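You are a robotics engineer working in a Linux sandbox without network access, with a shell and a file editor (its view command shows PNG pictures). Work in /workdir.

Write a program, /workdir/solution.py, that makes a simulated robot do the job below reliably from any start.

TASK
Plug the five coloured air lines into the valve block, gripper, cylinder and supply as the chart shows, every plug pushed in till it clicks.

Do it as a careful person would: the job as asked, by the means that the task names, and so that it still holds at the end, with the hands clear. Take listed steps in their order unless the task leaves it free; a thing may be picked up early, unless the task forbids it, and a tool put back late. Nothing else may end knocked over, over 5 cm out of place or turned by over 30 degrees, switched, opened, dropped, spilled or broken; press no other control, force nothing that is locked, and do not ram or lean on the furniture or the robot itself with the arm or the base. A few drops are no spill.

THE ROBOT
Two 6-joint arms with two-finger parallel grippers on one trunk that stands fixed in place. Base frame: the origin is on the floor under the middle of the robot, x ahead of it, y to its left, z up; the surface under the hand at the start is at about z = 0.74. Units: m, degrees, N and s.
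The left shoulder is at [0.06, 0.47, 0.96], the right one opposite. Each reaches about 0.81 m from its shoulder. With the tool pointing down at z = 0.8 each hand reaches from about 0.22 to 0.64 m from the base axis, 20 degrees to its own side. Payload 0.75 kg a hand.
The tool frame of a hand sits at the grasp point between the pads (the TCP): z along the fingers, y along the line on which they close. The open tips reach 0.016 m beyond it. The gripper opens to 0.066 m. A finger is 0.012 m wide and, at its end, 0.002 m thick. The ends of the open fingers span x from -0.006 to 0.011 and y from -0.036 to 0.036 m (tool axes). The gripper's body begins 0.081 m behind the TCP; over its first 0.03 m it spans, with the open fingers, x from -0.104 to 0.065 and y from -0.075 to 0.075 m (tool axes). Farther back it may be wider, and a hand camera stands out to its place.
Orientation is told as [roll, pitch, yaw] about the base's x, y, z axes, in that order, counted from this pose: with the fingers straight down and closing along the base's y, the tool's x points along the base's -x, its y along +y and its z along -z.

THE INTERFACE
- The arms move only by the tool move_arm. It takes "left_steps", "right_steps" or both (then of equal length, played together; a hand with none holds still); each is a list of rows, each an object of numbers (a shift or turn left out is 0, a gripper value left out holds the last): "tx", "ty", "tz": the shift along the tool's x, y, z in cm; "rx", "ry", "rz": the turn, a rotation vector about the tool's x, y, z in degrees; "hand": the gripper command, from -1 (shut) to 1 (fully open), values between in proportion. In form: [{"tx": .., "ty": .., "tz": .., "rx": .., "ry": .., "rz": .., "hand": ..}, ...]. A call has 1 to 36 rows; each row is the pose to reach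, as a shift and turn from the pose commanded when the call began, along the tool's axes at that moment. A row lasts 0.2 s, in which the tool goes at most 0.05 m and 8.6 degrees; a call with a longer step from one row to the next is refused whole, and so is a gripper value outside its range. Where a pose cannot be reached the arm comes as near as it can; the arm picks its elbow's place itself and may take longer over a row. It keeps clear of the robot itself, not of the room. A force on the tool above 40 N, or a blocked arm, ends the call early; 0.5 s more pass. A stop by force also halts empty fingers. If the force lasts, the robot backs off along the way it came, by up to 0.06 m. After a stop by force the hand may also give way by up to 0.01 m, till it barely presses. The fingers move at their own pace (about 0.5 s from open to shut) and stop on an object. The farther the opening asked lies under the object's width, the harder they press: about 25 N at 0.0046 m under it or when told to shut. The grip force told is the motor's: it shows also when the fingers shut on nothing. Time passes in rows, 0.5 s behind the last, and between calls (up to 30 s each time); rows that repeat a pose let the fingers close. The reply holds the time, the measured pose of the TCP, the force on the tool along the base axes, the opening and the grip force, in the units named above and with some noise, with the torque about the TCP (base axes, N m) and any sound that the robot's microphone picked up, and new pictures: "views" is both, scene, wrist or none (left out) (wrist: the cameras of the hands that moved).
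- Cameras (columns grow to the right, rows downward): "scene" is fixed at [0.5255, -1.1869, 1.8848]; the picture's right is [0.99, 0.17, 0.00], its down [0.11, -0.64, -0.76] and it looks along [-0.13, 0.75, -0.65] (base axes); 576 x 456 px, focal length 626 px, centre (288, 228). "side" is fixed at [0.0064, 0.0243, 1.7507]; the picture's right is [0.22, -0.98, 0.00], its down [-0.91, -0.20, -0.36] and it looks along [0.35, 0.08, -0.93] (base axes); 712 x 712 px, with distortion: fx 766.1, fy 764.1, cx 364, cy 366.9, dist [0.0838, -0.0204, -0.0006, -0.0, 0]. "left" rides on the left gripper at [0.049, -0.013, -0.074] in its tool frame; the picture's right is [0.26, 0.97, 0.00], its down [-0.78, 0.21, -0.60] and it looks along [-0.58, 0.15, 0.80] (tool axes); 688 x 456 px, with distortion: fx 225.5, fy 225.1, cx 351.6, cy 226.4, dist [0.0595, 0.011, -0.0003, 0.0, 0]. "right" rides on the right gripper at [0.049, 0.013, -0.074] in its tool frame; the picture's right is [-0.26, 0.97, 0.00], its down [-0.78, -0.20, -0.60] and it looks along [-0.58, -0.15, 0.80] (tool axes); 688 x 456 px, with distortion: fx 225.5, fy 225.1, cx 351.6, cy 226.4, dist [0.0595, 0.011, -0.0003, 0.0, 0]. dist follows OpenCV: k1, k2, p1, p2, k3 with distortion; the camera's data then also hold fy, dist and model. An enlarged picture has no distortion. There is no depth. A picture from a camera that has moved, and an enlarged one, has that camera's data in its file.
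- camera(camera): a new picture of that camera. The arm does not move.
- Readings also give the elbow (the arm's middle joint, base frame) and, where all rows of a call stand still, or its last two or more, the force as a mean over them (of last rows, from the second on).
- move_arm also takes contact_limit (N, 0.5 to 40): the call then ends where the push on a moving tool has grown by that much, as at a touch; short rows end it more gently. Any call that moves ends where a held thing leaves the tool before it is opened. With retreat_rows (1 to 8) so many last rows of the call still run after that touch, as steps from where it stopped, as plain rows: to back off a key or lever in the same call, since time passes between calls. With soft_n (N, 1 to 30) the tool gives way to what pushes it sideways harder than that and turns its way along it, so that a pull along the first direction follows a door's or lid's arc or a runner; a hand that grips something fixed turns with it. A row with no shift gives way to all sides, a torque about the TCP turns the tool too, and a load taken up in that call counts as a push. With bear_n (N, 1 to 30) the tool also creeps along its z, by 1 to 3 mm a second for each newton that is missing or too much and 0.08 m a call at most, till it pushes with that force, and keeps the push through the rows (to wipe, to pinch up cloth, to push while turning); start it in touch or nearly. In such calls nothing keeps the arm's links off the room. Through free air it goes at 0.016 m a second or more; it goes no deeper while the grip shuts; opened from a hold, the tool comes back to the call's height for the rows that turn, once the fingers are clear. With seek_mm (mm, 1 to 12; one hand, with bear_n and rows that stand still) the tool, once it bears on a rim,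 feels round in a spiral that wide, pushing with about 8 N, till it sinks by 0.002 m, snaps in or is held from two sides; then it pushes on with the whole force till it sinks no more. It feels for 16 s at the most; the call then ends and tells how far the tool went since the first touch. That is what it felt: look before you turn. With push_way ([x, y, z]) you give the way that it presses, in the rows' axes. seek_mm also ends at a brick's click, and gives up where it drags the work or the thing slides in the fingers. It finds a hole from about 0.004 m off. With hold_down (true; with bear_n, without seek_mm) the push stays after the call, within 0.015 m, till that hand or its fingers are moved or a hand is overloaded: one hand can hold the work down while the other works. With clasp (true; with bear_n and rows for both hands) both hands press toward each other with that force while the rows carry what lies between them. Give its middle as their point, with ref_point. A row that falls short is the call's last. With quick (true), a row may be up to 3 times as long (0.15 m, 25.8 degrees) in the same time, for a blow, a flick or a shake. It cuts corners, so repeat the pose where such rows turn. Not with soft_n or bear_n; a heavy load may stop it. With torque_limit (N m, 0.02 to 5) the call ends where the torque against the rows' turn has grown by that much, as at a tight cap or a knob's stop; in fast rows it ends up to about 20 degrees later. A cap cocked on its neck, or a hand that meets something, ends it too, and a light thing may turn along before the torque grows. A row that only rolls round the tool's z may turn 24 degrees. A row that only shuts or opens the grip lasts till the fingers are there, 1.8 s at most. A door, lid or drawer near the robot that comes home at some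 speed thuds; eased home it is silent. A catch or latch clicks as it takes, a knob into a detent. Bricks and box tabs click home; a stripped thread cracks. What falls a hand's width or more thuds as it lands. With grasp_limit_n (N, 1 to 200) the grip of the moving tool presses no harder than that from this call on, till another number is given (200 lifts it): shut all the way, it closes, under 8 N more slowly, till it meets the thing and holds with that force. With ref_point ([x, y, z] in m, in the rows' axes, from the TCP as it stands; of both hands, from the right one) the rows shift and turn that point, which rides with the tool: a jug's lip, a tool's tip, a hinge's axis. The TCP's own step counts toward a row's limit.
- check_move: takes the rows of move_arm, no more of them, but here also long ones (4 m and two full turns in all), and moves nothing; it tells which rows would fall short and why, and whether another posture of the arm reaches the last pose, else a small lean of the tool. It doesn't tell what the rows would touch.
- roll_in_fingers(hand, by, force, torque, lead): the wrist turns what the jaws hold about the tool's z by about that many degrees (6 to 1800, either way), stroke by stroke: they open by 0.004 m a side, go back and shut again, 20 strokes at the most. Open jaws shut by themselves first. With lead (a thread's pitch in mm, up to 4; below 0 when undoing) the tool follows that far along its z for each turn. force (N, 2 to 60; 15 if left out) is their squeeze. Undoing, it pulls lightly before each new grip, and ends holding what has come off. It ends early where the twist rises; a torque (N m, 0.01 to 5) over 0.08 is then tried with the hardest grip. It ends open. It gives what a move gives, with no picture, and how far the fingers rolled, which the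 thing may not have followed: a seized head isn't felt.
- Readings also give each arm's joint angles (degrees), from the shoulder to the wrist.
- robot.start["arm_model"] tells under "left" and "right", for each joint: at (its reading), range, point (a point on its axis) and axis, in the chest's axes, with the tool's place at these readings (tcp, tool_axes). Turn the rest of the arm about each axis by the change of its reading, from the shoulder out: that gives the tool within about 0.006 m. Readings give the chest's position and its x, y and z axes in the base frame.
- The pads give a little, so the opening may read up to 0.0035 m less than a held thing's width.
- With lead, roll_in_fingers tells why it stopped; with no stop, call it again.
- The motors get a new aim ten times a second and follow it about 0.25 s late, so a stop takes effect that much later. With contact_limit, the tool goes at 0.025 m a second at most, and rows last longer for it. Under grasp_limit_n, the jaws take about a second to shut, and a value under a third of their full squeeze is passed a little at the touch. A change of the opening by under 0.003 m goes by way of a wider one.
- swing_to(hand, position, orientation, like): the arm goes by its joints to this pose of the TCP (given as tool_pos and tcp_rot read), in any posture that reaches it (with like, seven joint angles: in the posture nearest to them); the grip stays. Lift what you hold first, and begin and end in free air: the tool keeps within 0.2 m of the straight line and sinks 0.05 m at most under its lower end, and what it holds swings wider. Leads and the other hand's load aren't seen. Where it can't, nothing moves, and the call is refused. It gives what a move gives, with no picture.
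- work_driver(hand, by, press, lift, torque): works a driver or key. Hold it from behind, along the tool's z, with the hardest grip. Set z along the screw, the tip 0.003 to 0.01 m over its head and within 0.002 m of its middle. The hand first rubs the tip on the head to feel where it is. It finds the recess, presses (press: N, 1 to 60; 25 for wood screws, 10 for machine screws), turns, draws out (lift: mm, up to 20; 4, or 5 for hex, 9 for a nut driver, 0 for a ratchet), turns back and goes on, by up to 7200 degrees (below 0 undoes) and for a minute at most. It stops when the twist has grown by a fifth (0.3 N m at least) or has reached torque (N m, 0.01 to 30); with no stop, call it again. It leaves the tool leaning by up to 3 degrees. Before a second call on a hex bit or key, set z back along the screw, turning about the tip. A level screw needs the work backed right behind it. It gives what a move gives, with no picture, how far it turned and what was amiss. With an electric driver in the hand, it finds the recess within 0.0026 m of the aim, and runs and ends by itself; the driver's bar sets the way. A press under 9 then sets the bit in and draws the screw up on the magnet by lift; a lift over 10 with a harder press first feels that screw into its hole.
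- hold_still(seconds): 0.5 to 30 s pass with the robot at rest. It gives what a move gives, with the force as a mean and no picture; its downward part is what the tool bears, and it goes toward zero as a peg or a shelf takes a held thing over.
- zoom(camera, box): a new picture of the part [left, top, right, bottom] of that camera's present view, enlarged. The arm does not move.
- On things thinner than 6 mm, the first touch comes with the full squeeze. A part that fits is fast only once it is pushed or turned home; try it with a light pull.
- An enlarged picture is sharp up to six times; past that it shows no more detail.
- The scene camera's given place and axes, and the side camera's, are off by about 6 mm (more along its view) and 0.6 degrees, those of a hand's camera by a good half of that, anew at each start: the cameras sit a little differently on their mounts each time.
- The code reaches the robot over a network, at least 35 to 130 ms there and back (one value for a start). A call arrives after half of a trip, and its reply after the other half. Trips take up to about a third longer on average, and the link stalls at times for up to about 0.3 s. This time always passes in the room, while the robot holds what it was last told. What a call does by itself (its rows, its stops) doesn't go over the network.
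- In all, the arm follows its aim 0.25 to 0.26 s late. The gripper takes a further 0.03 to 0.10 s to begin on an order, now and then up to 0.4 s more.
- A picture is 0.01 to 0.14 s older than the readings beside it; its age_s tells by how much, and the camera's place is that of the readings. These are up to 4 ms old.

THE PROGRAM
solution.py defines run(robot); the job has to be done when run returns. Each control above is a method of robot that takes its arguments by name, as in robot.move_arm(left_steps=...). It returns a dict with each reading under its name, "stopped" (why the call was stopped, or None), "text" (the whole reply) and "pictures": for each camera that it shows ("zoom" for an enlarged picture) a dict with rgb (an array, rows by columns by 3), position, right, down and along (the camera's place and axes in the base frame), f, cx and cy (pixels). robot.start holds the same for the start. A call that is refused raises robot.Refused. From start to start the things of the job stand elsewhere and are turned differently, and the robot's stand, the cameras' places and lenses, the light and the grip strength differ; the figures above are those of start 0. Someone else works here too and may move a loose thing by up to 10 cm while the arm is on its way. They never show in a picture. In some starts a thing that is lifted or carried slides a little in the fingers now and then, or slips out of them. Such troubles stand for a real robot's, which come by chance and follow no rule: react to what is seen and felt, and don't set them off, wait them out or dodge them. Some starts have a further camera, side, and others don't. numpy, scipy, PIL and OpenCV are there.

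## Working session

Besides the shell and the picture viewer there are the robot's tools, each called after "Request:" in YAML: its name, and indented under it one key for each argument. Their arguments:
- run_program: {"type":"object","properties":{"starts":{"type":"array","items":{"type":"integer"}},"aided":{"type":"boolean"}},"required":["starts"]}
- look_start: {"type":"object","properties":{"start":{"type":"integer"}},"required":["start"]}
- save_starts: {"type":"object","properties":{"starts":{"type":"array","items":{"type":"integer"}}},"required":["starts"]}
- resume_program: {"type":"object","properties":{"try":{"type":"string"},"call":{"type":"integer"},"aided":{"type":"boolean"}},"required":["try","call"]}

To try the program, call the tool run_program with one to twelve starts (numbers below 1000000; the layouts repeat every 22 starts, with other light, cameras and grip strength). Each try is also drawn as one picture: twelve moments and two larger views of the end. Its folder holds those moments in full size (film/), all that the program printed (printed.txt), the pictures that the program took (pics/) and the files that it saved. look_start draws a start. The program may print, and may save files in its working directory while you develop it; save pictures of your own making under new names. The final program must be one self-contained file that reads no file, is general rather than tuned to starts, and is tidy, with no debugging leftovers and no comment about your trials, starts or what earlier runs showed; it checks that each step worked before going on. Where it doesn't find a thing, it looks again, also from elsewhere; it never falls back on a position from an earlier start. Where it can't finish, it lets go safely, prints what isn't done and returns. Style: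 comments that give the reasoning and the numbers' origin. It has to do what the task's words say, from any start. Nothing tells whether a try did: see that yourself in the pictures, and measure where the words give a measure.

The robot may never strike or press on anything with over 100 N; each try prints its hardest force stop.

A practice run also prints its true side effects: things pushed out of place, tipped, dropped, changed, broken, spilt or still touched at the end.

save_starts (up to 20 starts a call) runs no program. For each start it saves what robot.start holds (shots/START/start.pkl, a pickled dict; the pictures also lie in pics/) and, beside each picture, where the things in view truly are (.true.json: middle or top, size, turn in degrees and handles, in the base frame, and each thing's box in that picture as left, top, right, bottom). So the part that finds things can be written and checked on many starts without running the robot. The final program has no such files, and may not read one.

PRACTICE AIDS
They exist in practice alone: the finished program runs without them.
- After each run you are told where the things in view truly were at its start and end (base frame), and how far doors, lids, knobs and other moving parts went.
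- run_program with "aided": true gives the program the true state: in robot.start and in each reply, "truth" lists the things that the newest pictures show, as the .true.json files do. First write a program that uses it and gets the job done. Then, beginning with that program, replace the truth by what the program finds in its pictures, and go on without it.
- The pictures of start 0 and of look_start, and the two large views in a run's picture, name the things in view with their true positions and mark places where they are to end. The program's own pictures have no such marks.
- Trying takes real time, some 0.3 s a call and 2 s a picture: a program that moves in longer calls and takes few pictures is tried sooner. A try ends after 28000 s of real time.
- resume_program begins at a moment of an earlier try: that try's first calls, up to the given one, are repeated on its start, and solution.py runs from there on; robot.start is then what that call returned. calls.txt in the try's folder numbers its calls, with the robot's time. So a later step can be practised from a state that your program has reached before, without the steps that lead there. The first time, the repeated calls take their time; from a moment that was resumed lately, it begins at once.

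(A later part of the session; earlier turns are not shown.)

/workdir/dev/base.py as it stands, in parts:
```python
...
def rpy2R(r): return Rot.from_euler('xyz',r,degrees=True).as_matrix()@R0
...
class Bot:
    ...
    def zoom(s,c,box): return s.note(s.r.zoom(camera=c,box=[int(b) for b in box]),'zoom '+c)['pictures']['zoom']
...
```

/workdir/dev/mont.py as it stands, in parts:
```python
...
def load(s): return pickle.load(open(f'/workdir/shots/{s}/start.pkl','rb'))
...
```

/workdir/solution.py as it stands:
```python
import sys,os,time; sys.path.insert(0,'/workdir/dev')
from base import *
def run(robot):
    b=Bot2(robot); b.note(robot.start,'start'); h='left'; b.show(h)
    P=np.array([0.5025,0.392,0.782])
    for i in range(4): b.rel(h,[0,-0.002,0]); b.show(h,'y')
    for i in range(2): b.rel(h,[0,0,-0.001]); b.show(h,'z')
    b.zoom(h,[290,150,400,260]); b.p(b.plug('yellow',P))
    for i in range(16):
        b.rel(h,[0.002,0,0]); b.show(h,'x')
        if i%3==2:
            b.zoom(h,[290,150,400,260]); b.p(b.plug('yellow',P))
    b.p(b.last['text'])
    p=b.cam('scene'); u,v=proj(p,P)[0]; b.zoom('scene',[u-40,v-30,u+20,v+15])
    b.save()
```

```bash
cd /workdir; mkdir -p src
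cat > src/10_arm.py <<'E'
def rx(a):
    c, s = math.cos(a), math.sin(a)
    return np.array([[1, 0, 0], [0, c, -s], [0, s, c]])


def ry(a):
    c, s = math.cos(a), math.sin(a)
    return np.array([[c, 0, s], [0, 1, 0], [-s, 0, c]])


def rz(a):
    c, s = math.cos(a), math.sin(a)
    return np.array([[c, -s, 0], [s, c, 0], [0, 0, 1]])


def turn(vector):
    return cv2.Rodrigues(np.asarray(vector, float))[0]


def turn_vector(R):
    return Rotation.from_matrix(R).as_rotvec()


def unit(v):
    v = np.asarray(v, float)
    return v / np.linalg.norm(v, axis=-1, keepdims=True)


def wrap(a):
    return (a + math.pi) % (2 * math.pi) - math.pi


DOWN = np.diag([-1.0, 1.0, -1.0])   # the tool's axes with the fingers straight down


def attitude(yaw, tilt=0.0, lean=0.0):
    """Tool axes for a plug that points along yaw: the fingers slant toward its tip by tilt,
    and the hand leans about the plug's axis, to the plug's right, by lean (radians)."""
    return rz(yaw) @ rx(lean) @ ry(-tilt) @ DOWN


class Chain:
    """Kinematics of one arm: waist, shoulder, elbow and a wrist whose three axes meet."""

    def __init__(self, model, chest):
        used = [0, 1, 3, 4, 5, 6]    # the third of the seven joints is fixed
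        point = np.array(model["point"])[used]
        at = np.radians(model["at"])[used]
        mirror = np.sign(model["axis"][0][2])
        self.sign = np.array([mirror, 1, 1, mirror, 1, mirror])
        self.range = np.radians(model["range"])[used]
        self.shoulder = point[1] + chest
        upper = point[2] - point[1]
        self.upper = np.linalg.norm(upper)
        self.fore = np.linalg.norm(point[4] - point[2])
        self.hand = np.linalg.norm(np.array(model["tcp"]) - point[4])
        out = rz(mirror * at[0]).T @ upper
        self.bend = math.atan2(out[0], out[2]) - at[1]   # the upper arm's slant at reading 0

    def forward(self, q):
        a = q * self.sign
        waist = rz(a[0])
        fore = waist @ ry(a[1] + a[2])
        R = fore @ rz(a[3]) @ ry(a[4]) @ rz(a[5])
        elbow = self.shoulder + self.upper * (waist @ ry(a[1] + self.bend))[:, 2]
        return elbow + self.fore * fore[:, 2] + self.hand * R[:, 2], R

    def stretch(self, p, R):
        """How far the wrist is from the shoulder, as a share of the straight arm."""
        return np.linalg.norm(p - self.hand * R[:, 2] - self.shoulder) / (self.upper + self.fore)

    def inverse(self, p, R):
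        """Elbow-up joints for a pose; out of reach, those of the straight arm."""
        w = p - self.hand * R[:, 2] - self.shoulder
        waist = math.atan2(w[1], w[0])
        d = min(np.linalg.norm(w), self.upper + self.fore - 1e-6)
        inner = math.acos(np.clip((self.upper ** 2 + d * d - self.fore ** 2) / (2 * self.upper * d), -1, 1))
        outer = math.acos(np.clip((self.fore ** 2 + d * d - self.upper ** 2) / (2 * self.fore * d), -1, 1))
        line = math.atan2(math.hypot(w[0], w[1]), w[2])
        shoulder, fore = line - inner - self.bend, line + outer
        M = (rz(waist) @ ry(fore)).T @ R
        return self.sign * [waist, shoulder, fore - shoulder, math.atan2(M[1, 2], M[0, 2]),
                            math.acos(np.clip(M[2, 2], -1, 1)), math.atan2(M[2, 1], -M[2, 0])]
E
cat > dev/t3.py <<'E'
import math,numpy as np,cv2,pickle
from scipy.spatial.transform import Rotation
exec(open('src/10_arm.py').read())
import sys; sys.path.insert(0,'dev'); from base import rpy2R
np.set_printoptions(precision=2,suppress=True,linewidth=200)
log=pickle.load(open('runs/004_start0/log.pkl','rb')); st=log[0][1]
for h in('left','right'):
  C=Chain(st['arm_model'][h],np.array(st['chest position'])); print(C.upper,C.fore,C.hand,np.degrees(C.bend))
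  for t,r in log[:26:5]:
    q=C.inverse(np.array(r[h+'_tool_pos']),rpy2R(r[h+'_tcp_rot'])); print(np.degrees(q)-np.array(r[h+'_joint angles'])[[0,1,3,4,5,6]], 1000*(C.forward(q)[0]-r[h+'_tool_pos']))
E
python3 dev/t3.py
```

```text
0.3058272224639265 0.3000139496756775 0.19972052974093574 11.23310418580695
[-0.02 -0.   -0.01 -0.09 -0.08  0.07] [ 0. -0.  0.]
[-0.09 -0.1   0.07  0.03 -0.15  0.02] [ 0. -0.  0.]
[ 0.01 -0.06  0.02 -0.08 -0.01  0.  ] [0. 0. 0.]
[-0.04  0.05 -0.06  0.01  0.05 -0.04] [ 0.  0. -0.]
[ 0.03  0.07 -0.19 -0.05  0.02 -0.01] [ 0.  0. -0.]
[-0.05 -0.16  0.31 -0.06 -0.22  0.11] [ 0. -0. -0.]
0.3058765437231171 0.30004391345268117 0.19983007781612858 11.215219187960155
[-0.03 -0.06  0.18 -0.04 -0.18  0.06] [0. 0. 0.]
[-0.06 -0.02  0.02  0.02 -0.09 -0.01] [-0.  0.  0.]
[ 0.05 -0.    0.03  0.03 -0.02  0.1 ] [-0.  0. -0.]
[-0.    0.04 -0.01  0.03 -0.01  0.05] [0. 0. 0.]
[ 0.01 -0.01  0.02 -0.07  0.    0.06] [-0.  0.  0.]
[ 0.08  0.07 -0.06 -0.07  0.01  0.13] [-0.  0. -0.]
```

```bash
cd /workdir; cat > src/00_head.py <<'E'
import math

import cv2
import numpy as np
from scipy import ndimage
from scipy.optimize import least_squares
from scipy.spatial.transform import Rotation

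E
cat > dev/logger.py <<'E'
"""Dev-only proxy that records every call and reply (pictures as PNG bytes)."""
import pickle, cv2, numpy as np, time
class Logged:
    def __init__(s,robot):
        s._r=robot; s.Refused=robot.Refused; s.start=robot.start; s._f=open('log.pkl','wb'); s._put('start',{},robot.start)
    def _put(s,name,kw,res):
        r=dict(res); r.pop('text',None)
        if 'pictures' in r:
            r['pictures']={c:{**p,'rgb':cv2.imencode('.png',p['rgb'],[cv2.IMWRITE_PNG_COMPRESSION,1])[1]} for c,p in r['pictures'].items()}
        pickle.dump((name,kw,r),s._f); s._f.flush()
    def note(s,tag,**kw): pickle.dump(('note:'+tag,kw,{}),s._f); s._f.flush()
    def __getattr__(s,name):
        fn=getattr(s._r,name)
        def call(**kw):
            res=fn(**kw); s._put(name,kw,res); return res
        return call
def read(path,decode=True):
    out=[]
    with open(path+'/log.pkl','rb') as f:
        while True:
            try: name,kw,r=pickle.load(f)
            except EOFError: break
            if decode:
                for p in r.get('pictures',{}).values(): p['rgb']=cv2.imdecode(p['rgb'],1)
            out.append((name,kw,r))
    return out
E
cat > solution.py <<'E'
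import sys,os,time; sys.path.insert(0,'/workdir/dev')
for f in ('00_head','10_arm'): exec(open(f'/workdir/src/{f}.py').read())
from logger import Logged
from base import rpy2R
D=np.radians([0.2,0.5,0.5,0.45,0.5,0.3])
class Arm:
    def __init__(s,robot,h):
        s.r=robot;s.h=h;s.c=Chain(robot.start['arm_model'][h],np.array(robot.start['chest position'])); s.read(robot.start); s.cmd=s.q.copy()
    def read(s,r): s.q=s.c.inverse(np.array(r[s.h+'_tool_pos']),rpy2R(r[s.h+'_tcp_rot']))
    def go(s,p,R,hand=None,**kw):
        assert s.c.stretch(p,R)<0.985,(p,s.c.stretch(p,R))
        q1=s.c.inverse(np.array(p),R); q0=s.q; p0,_=s.c.forward(q0); pc,Rc=s.c.forward(s.cmd)
        lag=s.cmd-s.q; lag1=np.where(abs(q1-q0)>np.radians(0.04),D*np.sign(q1-q0),lag)
        n=1
        while True:
            P=[s.c.forward(q0+(q1-q0)*i/n+(lag1 if i else lag)) for i in range(n+1)]
            if all(np.linalg.norm(a[0]-b[0])<0.045 and np.linalg.norm(turn_vector(a[1].T@b[1]))<np.radians(8) for a,b in zip(P,P[1:])): break
            n+=1
        rows=[dict(zip(['tx','ty','tz','rx','ry','rz'],map(float,[*(100*Rc.T@(a-pc)),*np.degrees(turn_vector(Rc.T@b))]))) for a,b in P[1:]]
        if hand is not None:
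            for r in rows: r['hand']=hand
        r=s.r.move_arm(**{s.h+'_steps':rows},**kw); s.read(r); s.cmd=q1+lag1
        s.r.note('move',h=s.h,q0=q0,q1=q1,q=s.q,cmd=s.cmd); return r
def run(robot):
    robot=Logged(robot); A={h:Arm(robot,h) for h in('left','right')}; d=math.radians; rng=np.random.default_rng(0)
    for h,m in(('left',1),('right',-1)): A[h].go([0.25,0.5*m,1.05],attitude(0,0))
    for h,m in(('left',1),('right',-1)):
        a=A[h]
        for p,t in(([0.31,0.22*m,1.03],-5),([0.32,0.22*m,1.04],22)):
            a.go(p,attitude(-m*d(15),d(t))); robot.zoom(camera=h,box=[115,0,575,215])
        robot.zoom(camera=h,box=[250,130,460,240])
        for p,y,t,l in(([0.45,0.25*m,0.93],-15,20,0),([0.47,0.05*m,0.90],0,30,-20),([0.42,0.12*m,0.92],-30,0,0),([0.40,0.1*m,0.92],30,30,10),([0.3,0.05*m,0.9],-30,40,0)):
            a.go(p,attitude(m*d(y),d(t),m*d(l))); robot.zoom(camera=h,box=[115,0,575,215])
        p=np.array([0.45,0.05*m,0.88]); R=attitude(0,d(25),-m*d(15))
        for i in range(8):
            a.go(p+rng.normal(size=3)*[0.003,0.003,0.003],R)
        p=np.array([0.35,0.3*m,0.88]); R=attitude(m*d(90),d(20))
        a.go(p,R,hand=-0.2);a.go(p,R);a.go(p,R); robot.zoom(camera=h,box=[290,130,410,230])
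        for i in range(8):
            a.go(p+rng.normal(size=3)*[0.003,0.003,0.003],R)
        a.go([0.25,0.5*m,1.05],attitude(0,0))
E
```

```text
(no output)
```

Request:
run_program:
  starts: [1,8,10,13,16,19]
  aided: true

```text
start 1: the program ran to its end; ended at 78 s after 74 calls; force stops 0; side effects: none; picture: runs/009_start1/film.png
truly, at the start (base frame, m): red air line middle [0.251, -0.168, 0.743]; red hose plug middle [0.267, 0.069, 0.747], turned -13.0 degrees; red hose plug middle [0.235, -0.404, 0.747], turned -12.0 degrees; blue air line middle [0.435, 0.01, 0.743]; blue hose plug middle [0.387, 0.242, 0.747], turned 4.0 degrees; blue hose plug middle [0.495, -0.219, 0.747], turned -67.0 degrees; yellow air line middle [0.333, -0.172, 0.743]; yellow hose plug middle [0.341, 0.065, 0.747], turned -11.0 degrees; yellow hose plug middle [0.324, -0.409, 0.747], turned -10.0 degrees; black air line middle [0.475, -0.183, 0.743]; black hose plug middle [0.479, 0.054, 0.747], turned -9.0 degrees; black hose plug middle [0.472, -0.42, 0.747], turned -6.0 degrees; green air line middle [0.383, -0.085, 0.743]; green hose plug middle [0.382, 0.152, 0.747], turned -8.0 degrees; green hose plug middle [0.385, -0.322, 0.747], turned -7.0 degrees; finger tip middle [0.337, 0.415, 0.749], turned -100.0 degrees
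truly, at the end (base frame, m): red air line middle [0.251, -0.168, 0.743]; red hose plug middle [0.267, 0.069, 0.747], turned -13.0 degrees; red hose plug middle [0.235, -0.404, 0.747], turned -12.0 degrees; blue air line middle [0.435, 0.01, 0.743]; blue hose plug middle [0.387, 0.242, 0.747], turned 4.0 degrees; blue hose plug middle [0.495, -0.219, 0.747], turned -67.0 degrees; yellow air line middle [0.333, -0.172, 0.743]; yellow hose plug middle [0.341, 0.065, 0.747], turned -11.0 degrees; yellow hose plug middle [0.324, -0.409, 0.747], turned -10.0 degrees; black air line middle [0.475, -0.183, 0.743]; black hose plug middle [0.479, 0.054, 0.747], turned -9.0 degrees; black hose plug middle [0.472, -0.42, 0.747], turned -6.0 degrees; green air line middle [0.383, -0.085, 0.743]; green hose plug middle [0.382, 0.152, 0.747], turned -8.0 degrees; green hose plug middle [0.385, -0.322, 0.747], turned -7.0 degrees; red thumb nut middle [0.272, 0.5, 0.747], turned -90.0 degrees
truly, parts that move: model forearm turns from 0 (shut) to 120 (open) degrees: 120 at the start, 120 to 120 on the way, 120 at the end

start 8: the program ran to its end; ended at 79 s after 74 calls; force stops 0; side effects: none; picture: runs/009_start8/film.png
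truly, at the start (base frame, m): red air line middle [0.33, -0.054, 0.743]; red hose plug middle [0.325, 0.183, 0.747], turned -5.0 degrees; red hose plug middle [0.334, -0.291, 0.747], turned -6.0 degrees; blue air line middle [0.37, 0.185, 0.744]; blue hose plug middle [0.395, 0.42, 0.747], turned -16.0 degrees; blue hose plug middle [0.341, -0.05, 0.747], turned -29.0 degrees; yellow air line middle [0.356, 0.05, 0.743]; yellow hose plug middle [0.332, 0.286, 0.747], turned -4.0 degrees; yellow hose plug middle [0.373, -0.186, 0.747], turned -12.0 degrees; black air line middle [0.529, -0.032, 0.743]; black hose plug middle [0.541, 0.205, 0.747], turned -11.0 degrees; black hose plug middle [0.516, -0.269, 0.747], turned -11.0 degrees; green air line middle [0.463, 0.119, 0.743]; green hose plug middle [0.423, 0.353, 0.747], turned 2.0 degrees; green hose plug middle [0.504, -0.115, 0.747], turned 2.0 degrees; model finger middle [0.405, -0.5, 0.769], turned -90.0 degrees
truly, at the end (base frame, m): red air line middle [0.33, -0.054, 0.743]; red hose plug middle [0.325, 0.183, 0.747], turned -5.0 degrees; red hose plug middle [0.334, -0.291, 0.747], turned -6.0 degrees; blue air line middle [0.37, 0.185, 0.744]; blue hose plug middle [0.395, 0.42, 0.747], turned -16.0 degrees; blue hose plug middle [0.341, -0.05, 0.747], turned -29.0 degrees; yellow air line middle [0.356, 0.05, 0.743]; yellow hose plug middle [0.332, 0.286, 0.747], turned -4.0 degrees; yellow hose plug middle [0.373, -0.186, 0.747], turned -12.0 degrees; black air line middle [0.529, -0.032, 0.743]; black hose plug middle [0.541, 0.205, 0.747], turned -11.0 degrees; black hose plug middle [0.516, -0.269, 0.747], turned -11.0 degrees; green air line middle [0.463, 0.119, 0.743]; green hose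 plug middle [0.423, 0.353, 0.747], turned 2.0 degrees; green hose plug middle [0.504, -0.115, 0.747], turned 2.0 degrees; model forearm middle [0.492, -0.594, 0.922], turned to 120.0 degrees (shut 0.0, open 120.0)
truly, parts that move: model forearm turns from 0 (shut) to 120 (open) degrees: 120 at the start, 120 to 120 on the way, 120 at the end

start 10: the program ran to its end; ended at 78 s after 74 calls; force stops 0; side effects: none; picture: runs/009_start10/film.png
truly, at the start (base frame, m): red air line middle [0.251, -0.055, 0.744]; red hose plug middle [0.262, 0.179, 0.747], turned -95.0 degrees; red hose plug middle [0.26, -0.291, 0.747], turned -11.0 degrees; blue air line middle [0.254, 0.028, 0.743]; blue hose plug middle [0.229, 0.261, 0.747], turned -12.0 degrees; blue hose plug middle [0.279, -0.207, 0.747], turned -7.0 degrees; yellow air line middle [0.401, 0.131, 0.743]; yellow hose plug middle [0.368, 0.365, 0.747], turned -8.0 degrees; yellow hose plug middle [0.442, -0.102, 0.747], turned 3.0 degrees; black air line middle [0.464, 0.001, 0.743]; black hose plug middle [0.454, 0.238, 0.747], turned 16.0 degrees; black hose plug middle [0.472, -0.236, 0.747], turned -2.0 degrees; green air line middle [0.414, 0.032, 0.745]; green hose plug middle [0.484, 0.254, 0.748], turned -110.0 degrees; green hose plug middle [0.405, -0.2, 0.747], turned -6.0 degrees
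truly, at the end (base frame, m): red air line middle [0.251, -0.055, 0.744]; red hose plug middle [0.262, 0.179, 0.747], turned -95.0 degrees; red hose plug middle [0.26, -0.291, 0.747], turned -11.0 degrees; blue air line middle [0.254, 0.028, 0.743]; blue hose plug middle [0.229, 0.261, 0.747], turned -12.0 degrees; blue hose plug middle [0.279, -0.207, 0.747], turned -7.0 degrees; yellow air line middle [0.401, 0.131, 0.743]; yellow hose plug middle [0.368, 0.365, 0.747], turned -8.0 degrees; yellow hose plug middle [0.442, -0.102, 0.747], turned 3.0 degrees; black air line middle [0.464, 0.001, 0.743]; black hose plug middle [0.454, 0.238, 0.747], turned 16.0 degrees; black hose plug middle [0.472, -0.236, 0.747], turned -2.0 degrees; green air line middle [0.414, 0.032, 0.745]; green hose plug middle [0.484, 0.254, 0.748], turned -110.0 degrees; green hose plug middle [0.405, -0.2, 0.747], turned -6.0 degrees; model forearm middle [0.442, -0.544, 0.922], turned to 120.0 degrees (shut 0.0, open 120.0)
truly, parts that move: model forearm turns from 0 (shut) to 120 (open) degrees: 120 at the start, 120 to 120 on the way, 120 at the end

start 13: the program ran to its end; ended at 80 s after 74 calls; force stops 0; side effects: none; picture: runs/009_start13/film.png
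truly, at the start (base frame, m): red air line middle [0.303, -0.065, 0.743]; red hose plug middle [0.314, 0.172, 0.747], turned -12.0 degrees; red hose plug middle [0.292, -0.302, 0.747], turned -10.0 degrees; blue air line middle [0.352, 0.124, 0.743]; blue hose plug middle [0.414, 0.353, 0.747], turned -23.0 degrees; blue hose plug middle [0.288, -0.105, 0.747], turned -104.0 degrees; yellow air line middle [0.523, -0.052, 0.743]; yellow hose plug middle [0.542, 0.184, 0.747], turned -13.0 degrees; yellow hose plug middle [0.496, -0.287, 0.747], turned -11.0 degrees; black air line middle [0.479, -0.044, 0.744]; black hose plug middle [0.411, 0.183, 0.747], turned 6.0 degrees; black hose plug middle [0.543, -0.272, 0.747], turned -5.0 degrees; green air line middle [0.487, 0.055, 0.744]; green hose plug middle [0.492, 0.292, 0.747], turned -10.0 degrees; green hose plug middle [0.469, -0.182, 0.747], turned -98.0 degrees
truly, at the end (base frame, m): red air line middle [0.303, -0.065, 0.743]; red hose plug middle [0.314, 0.172, 0.747], turned -12.0 degrees; red hose plug middle [0.292, -0.302, 0.747], turned -10.0 degrees; blue air line middle [0.352, 0.124, 0.743]; blue hose plug middle [0.414, 0.353, 0.747], turned -23.0 degrees; blue hose plug middle [0.288, -0.105, 0.747], turned -104.0 degrees; yellow air line middle [0.523, -0.052, 0.743]; yellow hose plug middle [0.542, 0.184, 0.747], turned -13.0 degrees; yellow hose plug middle [0.496, -0.287, 0.747], turned -11.0 degrees; black air line middle [0.479, -0.044, 0.744]; black hose plug middle [0.411, 0.183, 0.747], turned 6.0 degrees; black hose plug middle [0.543, -0.272, 0.747], turned -5.0 degrees; green air line middle [0.487, 0.055, 0.744]; green hose plug middle [0.492, 0.292, 0.747], turned -10.0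 degrees; green hose plug middle [0.469, -0.182, 0.747], turned -98.0 degrees; model forearm middle [0.491, -0.594, 0.922], turned to 120.0 degrees (shut 0.0, open 120.0)
truly, parts that move: model forearm turns from 0 (shut) to 120 (open) degrees: 120 at the start, 120 to 120 on the way, 120 at the end

start 16: the program ran to its end; ended at 77 s after 74 calls; force stops 0; side effects: none; picture: runs/009_start16/film.png
truly, at the start (base frame, m): red air line middle [0.298, -0.028, 0.743]; red hose plug middle [0.317, 0.208, 0.747], turned -10.0 degrees; red hose plug middle [0.28, -0.265, 0.747], turned -10.0 degrees; blue air line middle [0.355, 0.222, 0.743]; blue hose plug middle [0.387, 0.448, 0.747], turned -6.0 degrees; blue hose plug middle [0.226, 0.054, 0.727], turned -162.0 degrees; yellow air line middle [0.331, -0.029, 0.745]; yellow hose plug middle [0.348, 0.205, 0.747], turned -107.0 degrees; yellow hose plug middle [0.334, -0.265, 0.747], turned -8.0 degrees; black air line middle [0.514, 0.117, 0.744]; black hose plug middle [0.52, 0.349, 0.747], turned 1.0 degrees; black hose plug middle [0.497, -0.115, 0.747], turned 3.0 degrees; green air line middle [0.49, 0.206, 0.743]; green hose plug middle [0.474, 0.442, 0.747], turned 0.0 degrees; green hose plug middle [0.524, -0.028, 0.747], turned 7.0 degrees; model finger middle [0.405, -0.45, 0.769], turned -90.0 degrees
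truly, at the end (base frame, m): red air line middle [0.298, -0.028, 0.743]; red hose plug middle [0.317, 0.208, 0.747], turned -10.0 degrees; red hose plug middle [0.28, -0.265, 0.747], turned -10.0 degrees; blue air line middle [0.355, 0.222, 0.743]; blue hose plug middle [0.387, 0.448, 0.747], turned -6.0 degrees; blue hose plug middle [0.226, 0.054, 0.727], turned -162.0 degrees; yellow air line middle [0.331, -0.029, 0.745]; yellow hose plug middle [0.348, 0.205, 0.747], turned -107.0 degrees; yellow hose plug middle [0.334, -0.265, 0.747], turned -8.0 degrees; black air line middle [0.514, 0.117, 0.744]; black hose plug middle [0.52, 0.349, 0.747], turned 1.0 degrees; black hose plug middle [0.497, -0.115, 0.747], turned 3.0 degrees; green air line middle [0.49, 0.206, 0.743]; green hose plug middle [0.474, 0.442, 0.747], turned 0.0 degrees; green hose plug middle [0.524, -0.028, 0.747], turned 7.0 degrees; model forearm middle [0.491, -0.544, 0.922], turned to 120.0 degrees (shut 0.0, open 120.0)
truly, parts that move: model forearm turns from 0 (shut) to 120 (open) degrees: 120 at the start, 120 to 120 on the way, 120 at the end

start 19: the program ran to its end; ended at 81 s after 74 calls; force stops 0; side effects: none; picture: runs/009_start19/film.png
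truly, at the start (base frame, m): red air line middle [0.344, -0.035, 0.743]; red hose plug middle [0.363, 0.202, 0.747], turned -13.0 degrees; red hose plug middle [0.325, -0.271, 0.747], turned -13.0 degrees; blue air line middle [0.483, 0.219, 0.744]; blue hose plug middle [0.434, 0.451, 0.747], turned 5.0 degrees; blue hose plug middle [0.543, -0.011, 0.747], turned -61.0 degrees; yellow air line middle [0.504, 0.012, 0.743]; yellow hose plug middle [0.503, 0.248, 0.747], turned -80.0 degrees; yellow hose plug middle [0.491, -0.224, 0.747], turned 9.0 degrees; black air line middle [0.475, -0.062, 0.745]; black hose plug middle [0.433, 0.171, 0.747], turned -170.0 degrees; black hose plug middle [0.547, -0.286, 0.747], turned 22.0 degrees; green air line middle [0.511, 0.216, 0.743]; green hose plug middle [0.572, 0.445, 0.747], turned -18.0 degrees; green hose plug middle [0.45, -0.014, 0.747], turned -28.0 degrees
truly, at the end (base frame, m): red air line middle [0.344, -0.035, 0.743]; red hose plug middle [0.363, 0.202, 0.747], turned -13.0 degrees; red hose plug middle [0.325, -0.271, 0.747], turned -13.0 degrees; blue air line middle [0.483, 0.219, 0.744]; blue hose plug middle [0.434, 0.451, 0.747], turned 5.0 degrees; blue hose plug middle [0.543, -0.011, 0.747], turned -61.0 degrees; yellow air line middle [0.504, 0.012, 0.743]; yellow hose plug middle [0.503, 0.248, 0.747], turned -80.0 degrees; yellow hose plug middle [0.491, -0.224, 0.747], turned 9.0 degrees; black air line middle [0.475, -0.062, 0.745]; black hose plug middle [0.433, 0.171, 0.747], turned -170.0 degrees; black hose plug middle [0.547, -0.286, 0.747], turned 22.0 degrees; green air line middle [0.511, 0.216, 0.743]; green hose plug middle [0.572, 0.445, 0.747], turned -18.0 degrees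; green hose plug middle [0.45, -0.014, 0.747], turned -28.0 degrees; model forearm middle [0.492, -0.544, 0.922], turned to 120.0 degrees (shut 0.0, open 120.0)
truly, parts that move: model forearm turns from 0 (shut) to 120 (open) degrees: 120 at the start, 120 to 120 on the way, 120 at the end
```

```bash
cd /workdir; cat > dev/t4.py <<'E'
import sys; sys.path.insert(0,'dev')
from logger import read
for f in ('00_head','10_arm'): exec(open(f'/workdir/src/{f}.py').read())
np.set_printoptions(precision=2,suppress=True,linewidth=200)
ims=[]
for s in (1,8,10,13,16,19):
    L=read(f'runs/009_start{s}')
    Z=[r['pictures']['zoom']['rgb'] for n,k,r in L if n=='zoom']
    ims.append(np.hstack([cv2.resize(Z[i],(500,234),interpolation=cv2.INTER_AREA) for i in (9,10,0,1)]))
    for h in('left','right'):
        C=Chain(L[0][2]['arm_model'][h],np.array(L[0][2]['chest position']))
        M=[k for n,k,r in L if n=='note:move' and k['h']==h]
        dq=np.degrees([m['q']-m['q0'] for m in M]); lag=np.degrees([m['cmd']-m['q'] for m in M]); err=np.array([C.forward(m['q'])[0]-C.forward(m['q1'])[0] for m in M])*1000
        big=np.abs(dq).max(1)>3
        out=''
        for sel in (big,~big):
          d=[];o=[];sd=[]
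          for j in range(6):
            k=sel&(abs(dq[:,j])>0.15); sg=np.sign(dq[k,j]); A=np.c_[sg,np.ones(k.sum())]; x=np.linalg.lstsq(A,lag[k,j],rcond=None)[0]; d.append(x[0]);o.append(x[1]);sd.append(np.std(A@x-lag[k,j]))
          out+=f' d{np.array(d)} o{np.array(o)} err{np.sqrt((err[sel]**2).mean(0)).round(1)}'
        print(s,h[0],out)
        if s==1 and h=='left':
            for a,b,c in list(zip(dq,lag,err))[:18]: print('     ',a.round(1),b,c.round(1))
cv2.imwrite('v/a.png',np.vstack(ims)[...,::-1])
E
python3 dev/t4.py
```

```text
1 l  d[-0.05  0.56  0.39  0.14  0.33  0.22] o[ 0.31  0.05 -0.16 -0.43  0.04  0.4 ] err[1.4 1.6 1.7] d[0.11 0.6  0.51 0.2  0.28 0.25] o[ 0.09 -0.01 -0.03 -0.33  0.15  0.18] err[1.3 1.4 3.5]
      [-64.  -57.6  55.3   1.4   2.  -63.8] [ 0.82 -0.42  0.09 -0.94  0.07  0.9 ] [-2.7 -1.9 -1.8]
      [ 53.2  33.7 -28.3   1.5  -2.2  38.3] [ 0.62  0.73 -0.36 -0.09 -0.47  0.71] [0.8 0.2 2.2]
      [  7.3 -13.3  15.8 -16.3 -24.3  11.2] [ 0.57 -0.24  0.36 -1.08 -0.29  0.94] [-0.1  0.6  0.5]
      [-18.8  20.9  -3.3   6.2 -19.2 -18. ] [ 0.06  0.99 -1.11 -0.36  0.07  0.03] [-1.3  0.6  0.6]
      [ 17.9  21.1 -21.7 -12.6 -12.7  47.1] [-0.09  0.43 -0.32 -0.8  -0.39  0.47] [-2.  -3.3  0.4]
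      [ -5.6   1.3 -13.8  20.3  45.4 -54.4] [-0.03  0.49 -0.44 -0.02  0.26 -0.13] [-0.5  0.3  0.2]
      [ 15.1   5.4  -3.9 -30.8   8.3  77. ] [ 0.02  0.62 -0.44 -0.36  0.34  0.36] [-1.  -0.8  1.6]
      [ 11.  -21.2  44.7 -22.3 -54.9 -10.4] [ 0.2  -0.86  0.55 -0.21 -0.38 -0.1 ] [ 0.1 -0.4 -2.4]
      [-19.7  16.3 -28.5  36.2   8.  -16. ] [ 0.09  0.41 -0.62  0.6   0.41 -0.5 ] [ 1.8  3.  -1.7]
      [ 0.4  0.5 -0.9  0.8 -0.4 -0.5] [ 0.16  0.12  0.05 -0.27 -0.13  0.09] [ 0.4 -4.  -0.2]
      [-0.9 -0.   1.  -0.5 -0.6 -0.2] [-0.04 -0.79  0.62 -0.42 -0.29 -0.32] [ 1.6  0.4 -1.9]
      [ 1.4  0.   0.4 -0.7  1.   1.5] [ 0.02 -1.24  0.51 -0.36  0.18  0.14] [-2.2  0.7 -7.7]
      [-0.  -0.1  1.  -0.5 -1.1  0.7] [ 0.06 -1.3   0.65 -0.32 -0.55  0.19] [ 0.2  0.9 -7. ]
      [-0.5 -0.  -0.9  1.1  0.5 -1.4] [-0.05 -0.85 -0.76  0.01  0.7  -0.  ] [-0.6  1.4 -5.1]
      [-0.7 -0.   0.4  0.1 -0.6 -0.5] [-0.05 -1.13  0.24 -0.11 -0.02 -0.35] [ 0.1  1.3 -7.3]
      [ 0.4  0.1 -1.7  0.4  1.4 -0.4] [ 0.03  0.7  -1.03  0.2   0.63 -0.24] [-3.1  0.1 -1.3]
      [-11.5 -19.   29.2  -0.6  29.8  73. ] [ 0.05 -0.64  0.31 -0.38  0.57  0.61] [ 0.   2.1 -1.5]
      [ 0.3 -0.1 -0.3  0.7  0.3  0.2] [ 0.19 -0.56 -0.35 -0.2   0.27  0.45] [-1.5 -1.4 -0.1]
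1 r  d[0.06 0.58 0.46 0.05 0.33 0.27] o[-0.01 -0.16 -0.11  0.13  0.01 -0.05] err[1.3 1.9 3.4] d[0.18 0.69 0.37 0.25 0.3  0.18] o[ 0.04 -0.37  0.16  0.16 -0.03 -0.04] err[1.2 1.2 5.5]
8 l  d[ 0.01  0.58  0.4  -0.05  0.3   0.1 ] o[ 0.06 -0.25  0.1  -0.17 -0.12  0.15] err[1.4 1.8 1.9] d[0.16 0.56 0.44 0.17 0.35 0.1 ] o[ 0.06 -0.15  0.24 -0.2  -0.13  0.24] err[1.3 1.2 3. ]
8 r  d[0.01 0.65 0.5  0.08 0.5  0.14] o[ 0.04 -0.08 -0.15 -0.33  0.05  0.02] err[1.4 2.  3. ] d[0.12 0.72 0.42 0.24 0.25 0.2 ] o[ 0.03 -0.21  0.02 -0.28  0.04  0.17] err[1.1 1.5 3.7]
10 l  d[-0.1   0.57  0.4   0.05  0.4   0.06] o[ 0.18 -0.23 -0.06 -0.29 -0.01  0.34] err[1.7 1.8 2.3] d[0.12 0.55 0.37 0.18 0.19 0.11] o[-0.08 -0.1   0.05 -0.22 -0.21  0.09] err[1.8 1.  3.2]
10 r  d[-0.01  0.47  0.28  0.08  0.23  0.16] o[ 0.26 -0.1  -0.12 -0.53 -0.02  0.47] err[1.7 2.1 2.2] d[0.15 0.77 0.56 0.1  0.39 0.09] o[-0.11 -0.29  0.04 -0.35 -0.04  0.04] err[1.7 1.4 3.9]
13 l  d[-0.12  0.54  0.46 -0.04  0.23  0.08] o[ 0.09  0.02 -0.24 -0.38  0.09  0.21] err[1.7 1.9 1.8] d[0.14 0.54 0.46 0.14 0.35 0.2 ] o[-0.05 -0.06  0.04 -0.27 -0.07  0.06] err[1.6 1.  2.7]
13 r  d[-0.05  0.53  0.35  0.03  0.25 -0.01] o[ 0.25 -0.13 -0.14 -0.58  0.02  0.38] err[2.  1.4 3.4] d[0.17 0.8  0.51 0.21 0.32 0.24] o[ 0.04 -0.33  0.06 -0.44  0.03  0.2 ] err[1.1 1.3 5.2]
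16 l  d[-0.08  0.53  0.33 -0.03  0.3   0.11] o[ 0.1  -0.2   0.05  0.03 -0.18  0.12] err[2.2 1.8 2. ] d[0.11 0.61 0.4  0.14 0.29 0.22] o[-0.02 -0.13 -0.05  0.03 -0.01  0.03] err[1.2 1.4 2.9]
16 r  d[-0.18  0.48  0.17 -0.13  0.18 -0.11] o[ 0.1  -0.16 -0.06 -0.22  0.15  0.06] err[1.5 2.9 3.1] d[0.12 0.67 0.4  0.25 0.29 0.22] o[ 0.16 -0.25  0.14 -0.34 -0.02  0.28] err[1.6 1.4 3. ]
19 l  d[-0.14  0.48  0.23 -0.02  0.34  0.  ] o[ 0.08 -0.16  0.04 -0.34 -0.14  0.22] err[1.8 2.  1.8] d[0.11 0.51 0.45 0.18 0.19 0.01] o[-0.07 -0.37  0.18 -0.08 -0.12 -0.09] err[1.3 1.  2.6]
19 r  d[-0.09  0.57  0.35 -0.01  0.28  0.14] o[ 0.21  0.1  -0.33 -0.5   0.11  0.35] err[2.2 2.  2.1] d[0.12 0.77 0.5  0.22 0.43 0.13] o[ 0.09 -0.24 -0.02 -0.57  0.13  0.36] err[1.4 1.2 4.4]
```

View /workdir/v/a.png

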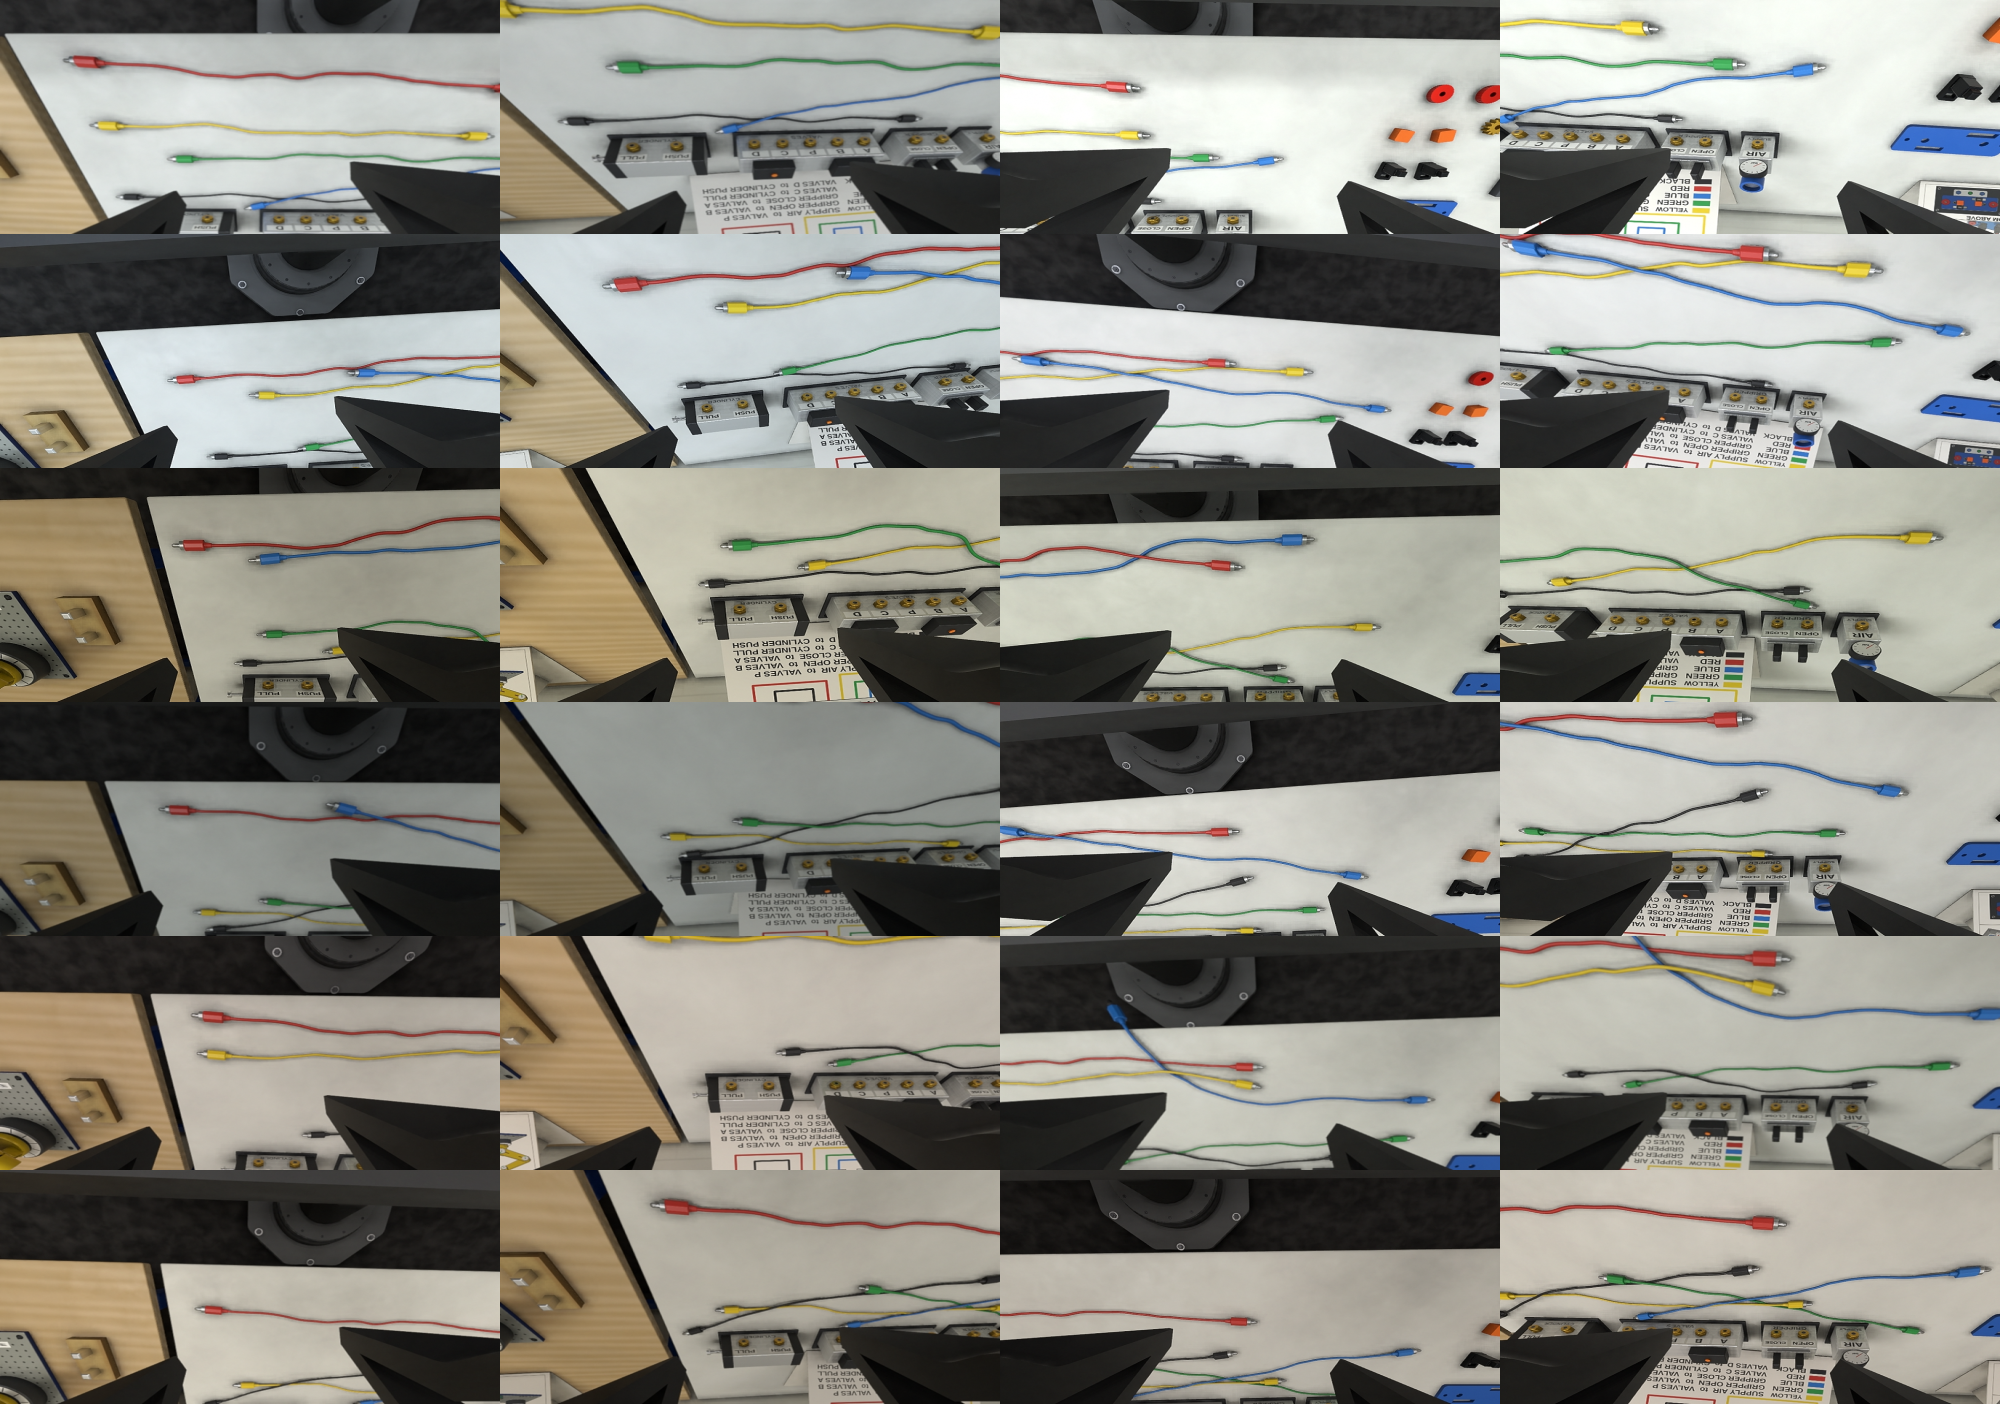

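```bash
cd /workdir; cat > dev/t5.py <<'E'
import sys; sys.path.insert(0,'dev')
from logger import read
for f in ('00_head','10_arm'): exec(open(f'/workdir/src/{f}.py').read())
np.set_printoptions(precision=2,suppress=True,linewidth=200)
W=640;Hh=420; tiles=[np.full((Hh,W,3),255,np.uint8) for j in range(6)]
for s in (1,8,10,13,16,19):
    L=read(f'runs/009_start{s}',False)
    for h in('left','right'):
        M=[k for n,k,r in L if n=='note:move' and k['h']==h]
        dq=np.degrees([m['q']-m['q0'] for m in M]); lag=np.degrees([m['cmd']-m['q'] for m in M])
        for sl,col in((slice(9,16),(0,0,255)),(slice(19,27),(255,0,0))):
            for j in range(6):
                l=lag[sl,j]-(lag[sl,j].max()+lag[sl,j].min())/2*0
                for a,b in zip(dq[sl,j],l): cv2.circle(tiles[j],(int(W/2+a*150),int(Hh/2-b*130)),3,col,-1 if h=='left' else 1)
for j,t in enumerate(tiles):
    for a in np.arange(-2,2.1,.5): cv2.line(t,(int(W/2+a*150),0),(int(W/2+a*150),Hh),(0,0,0) if a==0 else (220,)*3); cv2.line(t,(0,int(Hh/2-a*130)),(W,int(Hh/2-a*130)),(0,0,0) if a==0 else (220,)*3)
    cv2.putText(t,f'joint {j}: lag vs dq, grid 0.5deg',(5,20),0,.6,(0,0,0),2)
cv2.imwrite('v/a.png',np.vstack([np.hstack(tiles[:3]),np.hstack(tiles[3:])]))
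E
python3 dev/t5.py
```

```text
(no output)
```

View /workdir/v/a.png

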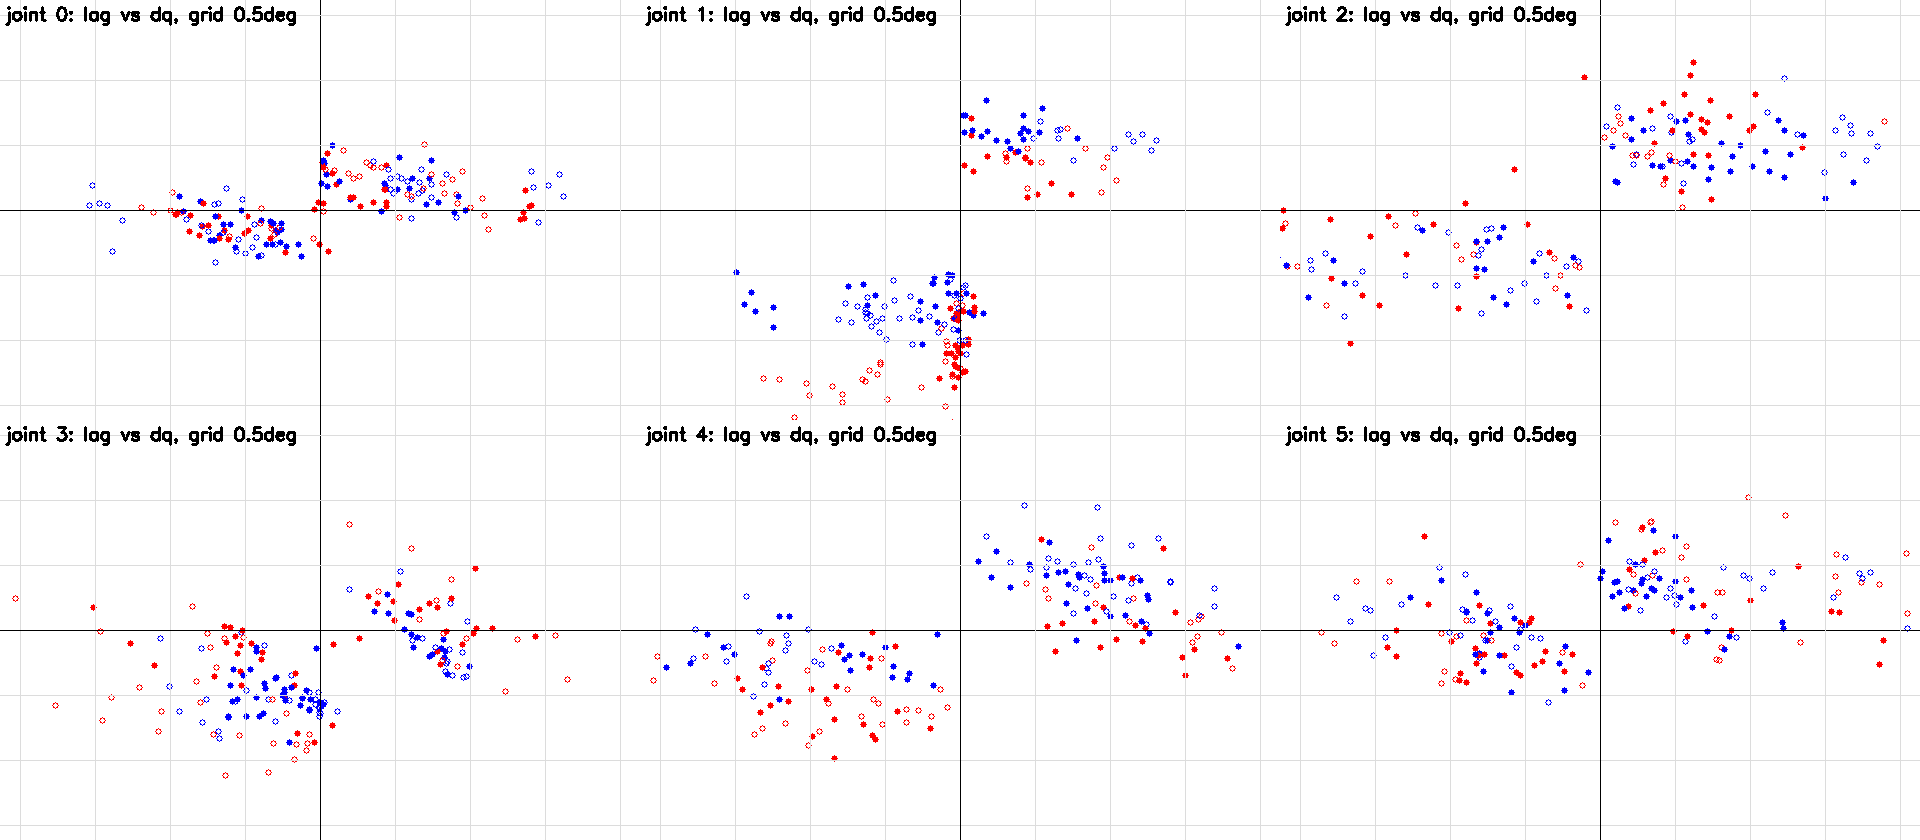

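```bash
cd /workdir; cat > dev/t6.py <<'E'
import sys; sys.path.insert(0,'dev')
from logger import read
import numpy as np,cv2
ims=[]
for s in (1,8,10,13,16,19):
    L=read(f'runs/009_start{s}')
    Z=[r['pictures']['zoom']['rgb'] for n,k,r in L if n=='zoom']
    print([z.shape for z in Z[:9]]) if s==1 else 0
    ims.append(np.hstack([cv2.resize(Z[10][110:260,200:520],(640,300),interpolation=cv2.INTER_CUBIC),cv2.resize(Z[4],(642,300),interpolation=cv2.INTER_AREA),cv2.resize(Z[17],(360,300),interpolation=cv2.INTER_AREA),cv2.resize(Z[8],(360,300),interpolation=cv2.INTER_AREA)]))
cv2.imwrite('v/a.png',np.vstack(ims)[...,::-1])
E
python3 dev/t6.py
```

```text
[(452, 688, 3), (452, 688, 3), (452, 688, 3), (452, 688, 3), (452, 688, 3), (452, 688, 3), (452, 688, 3), (452, 688, 3), (452, 688, 3)]
```

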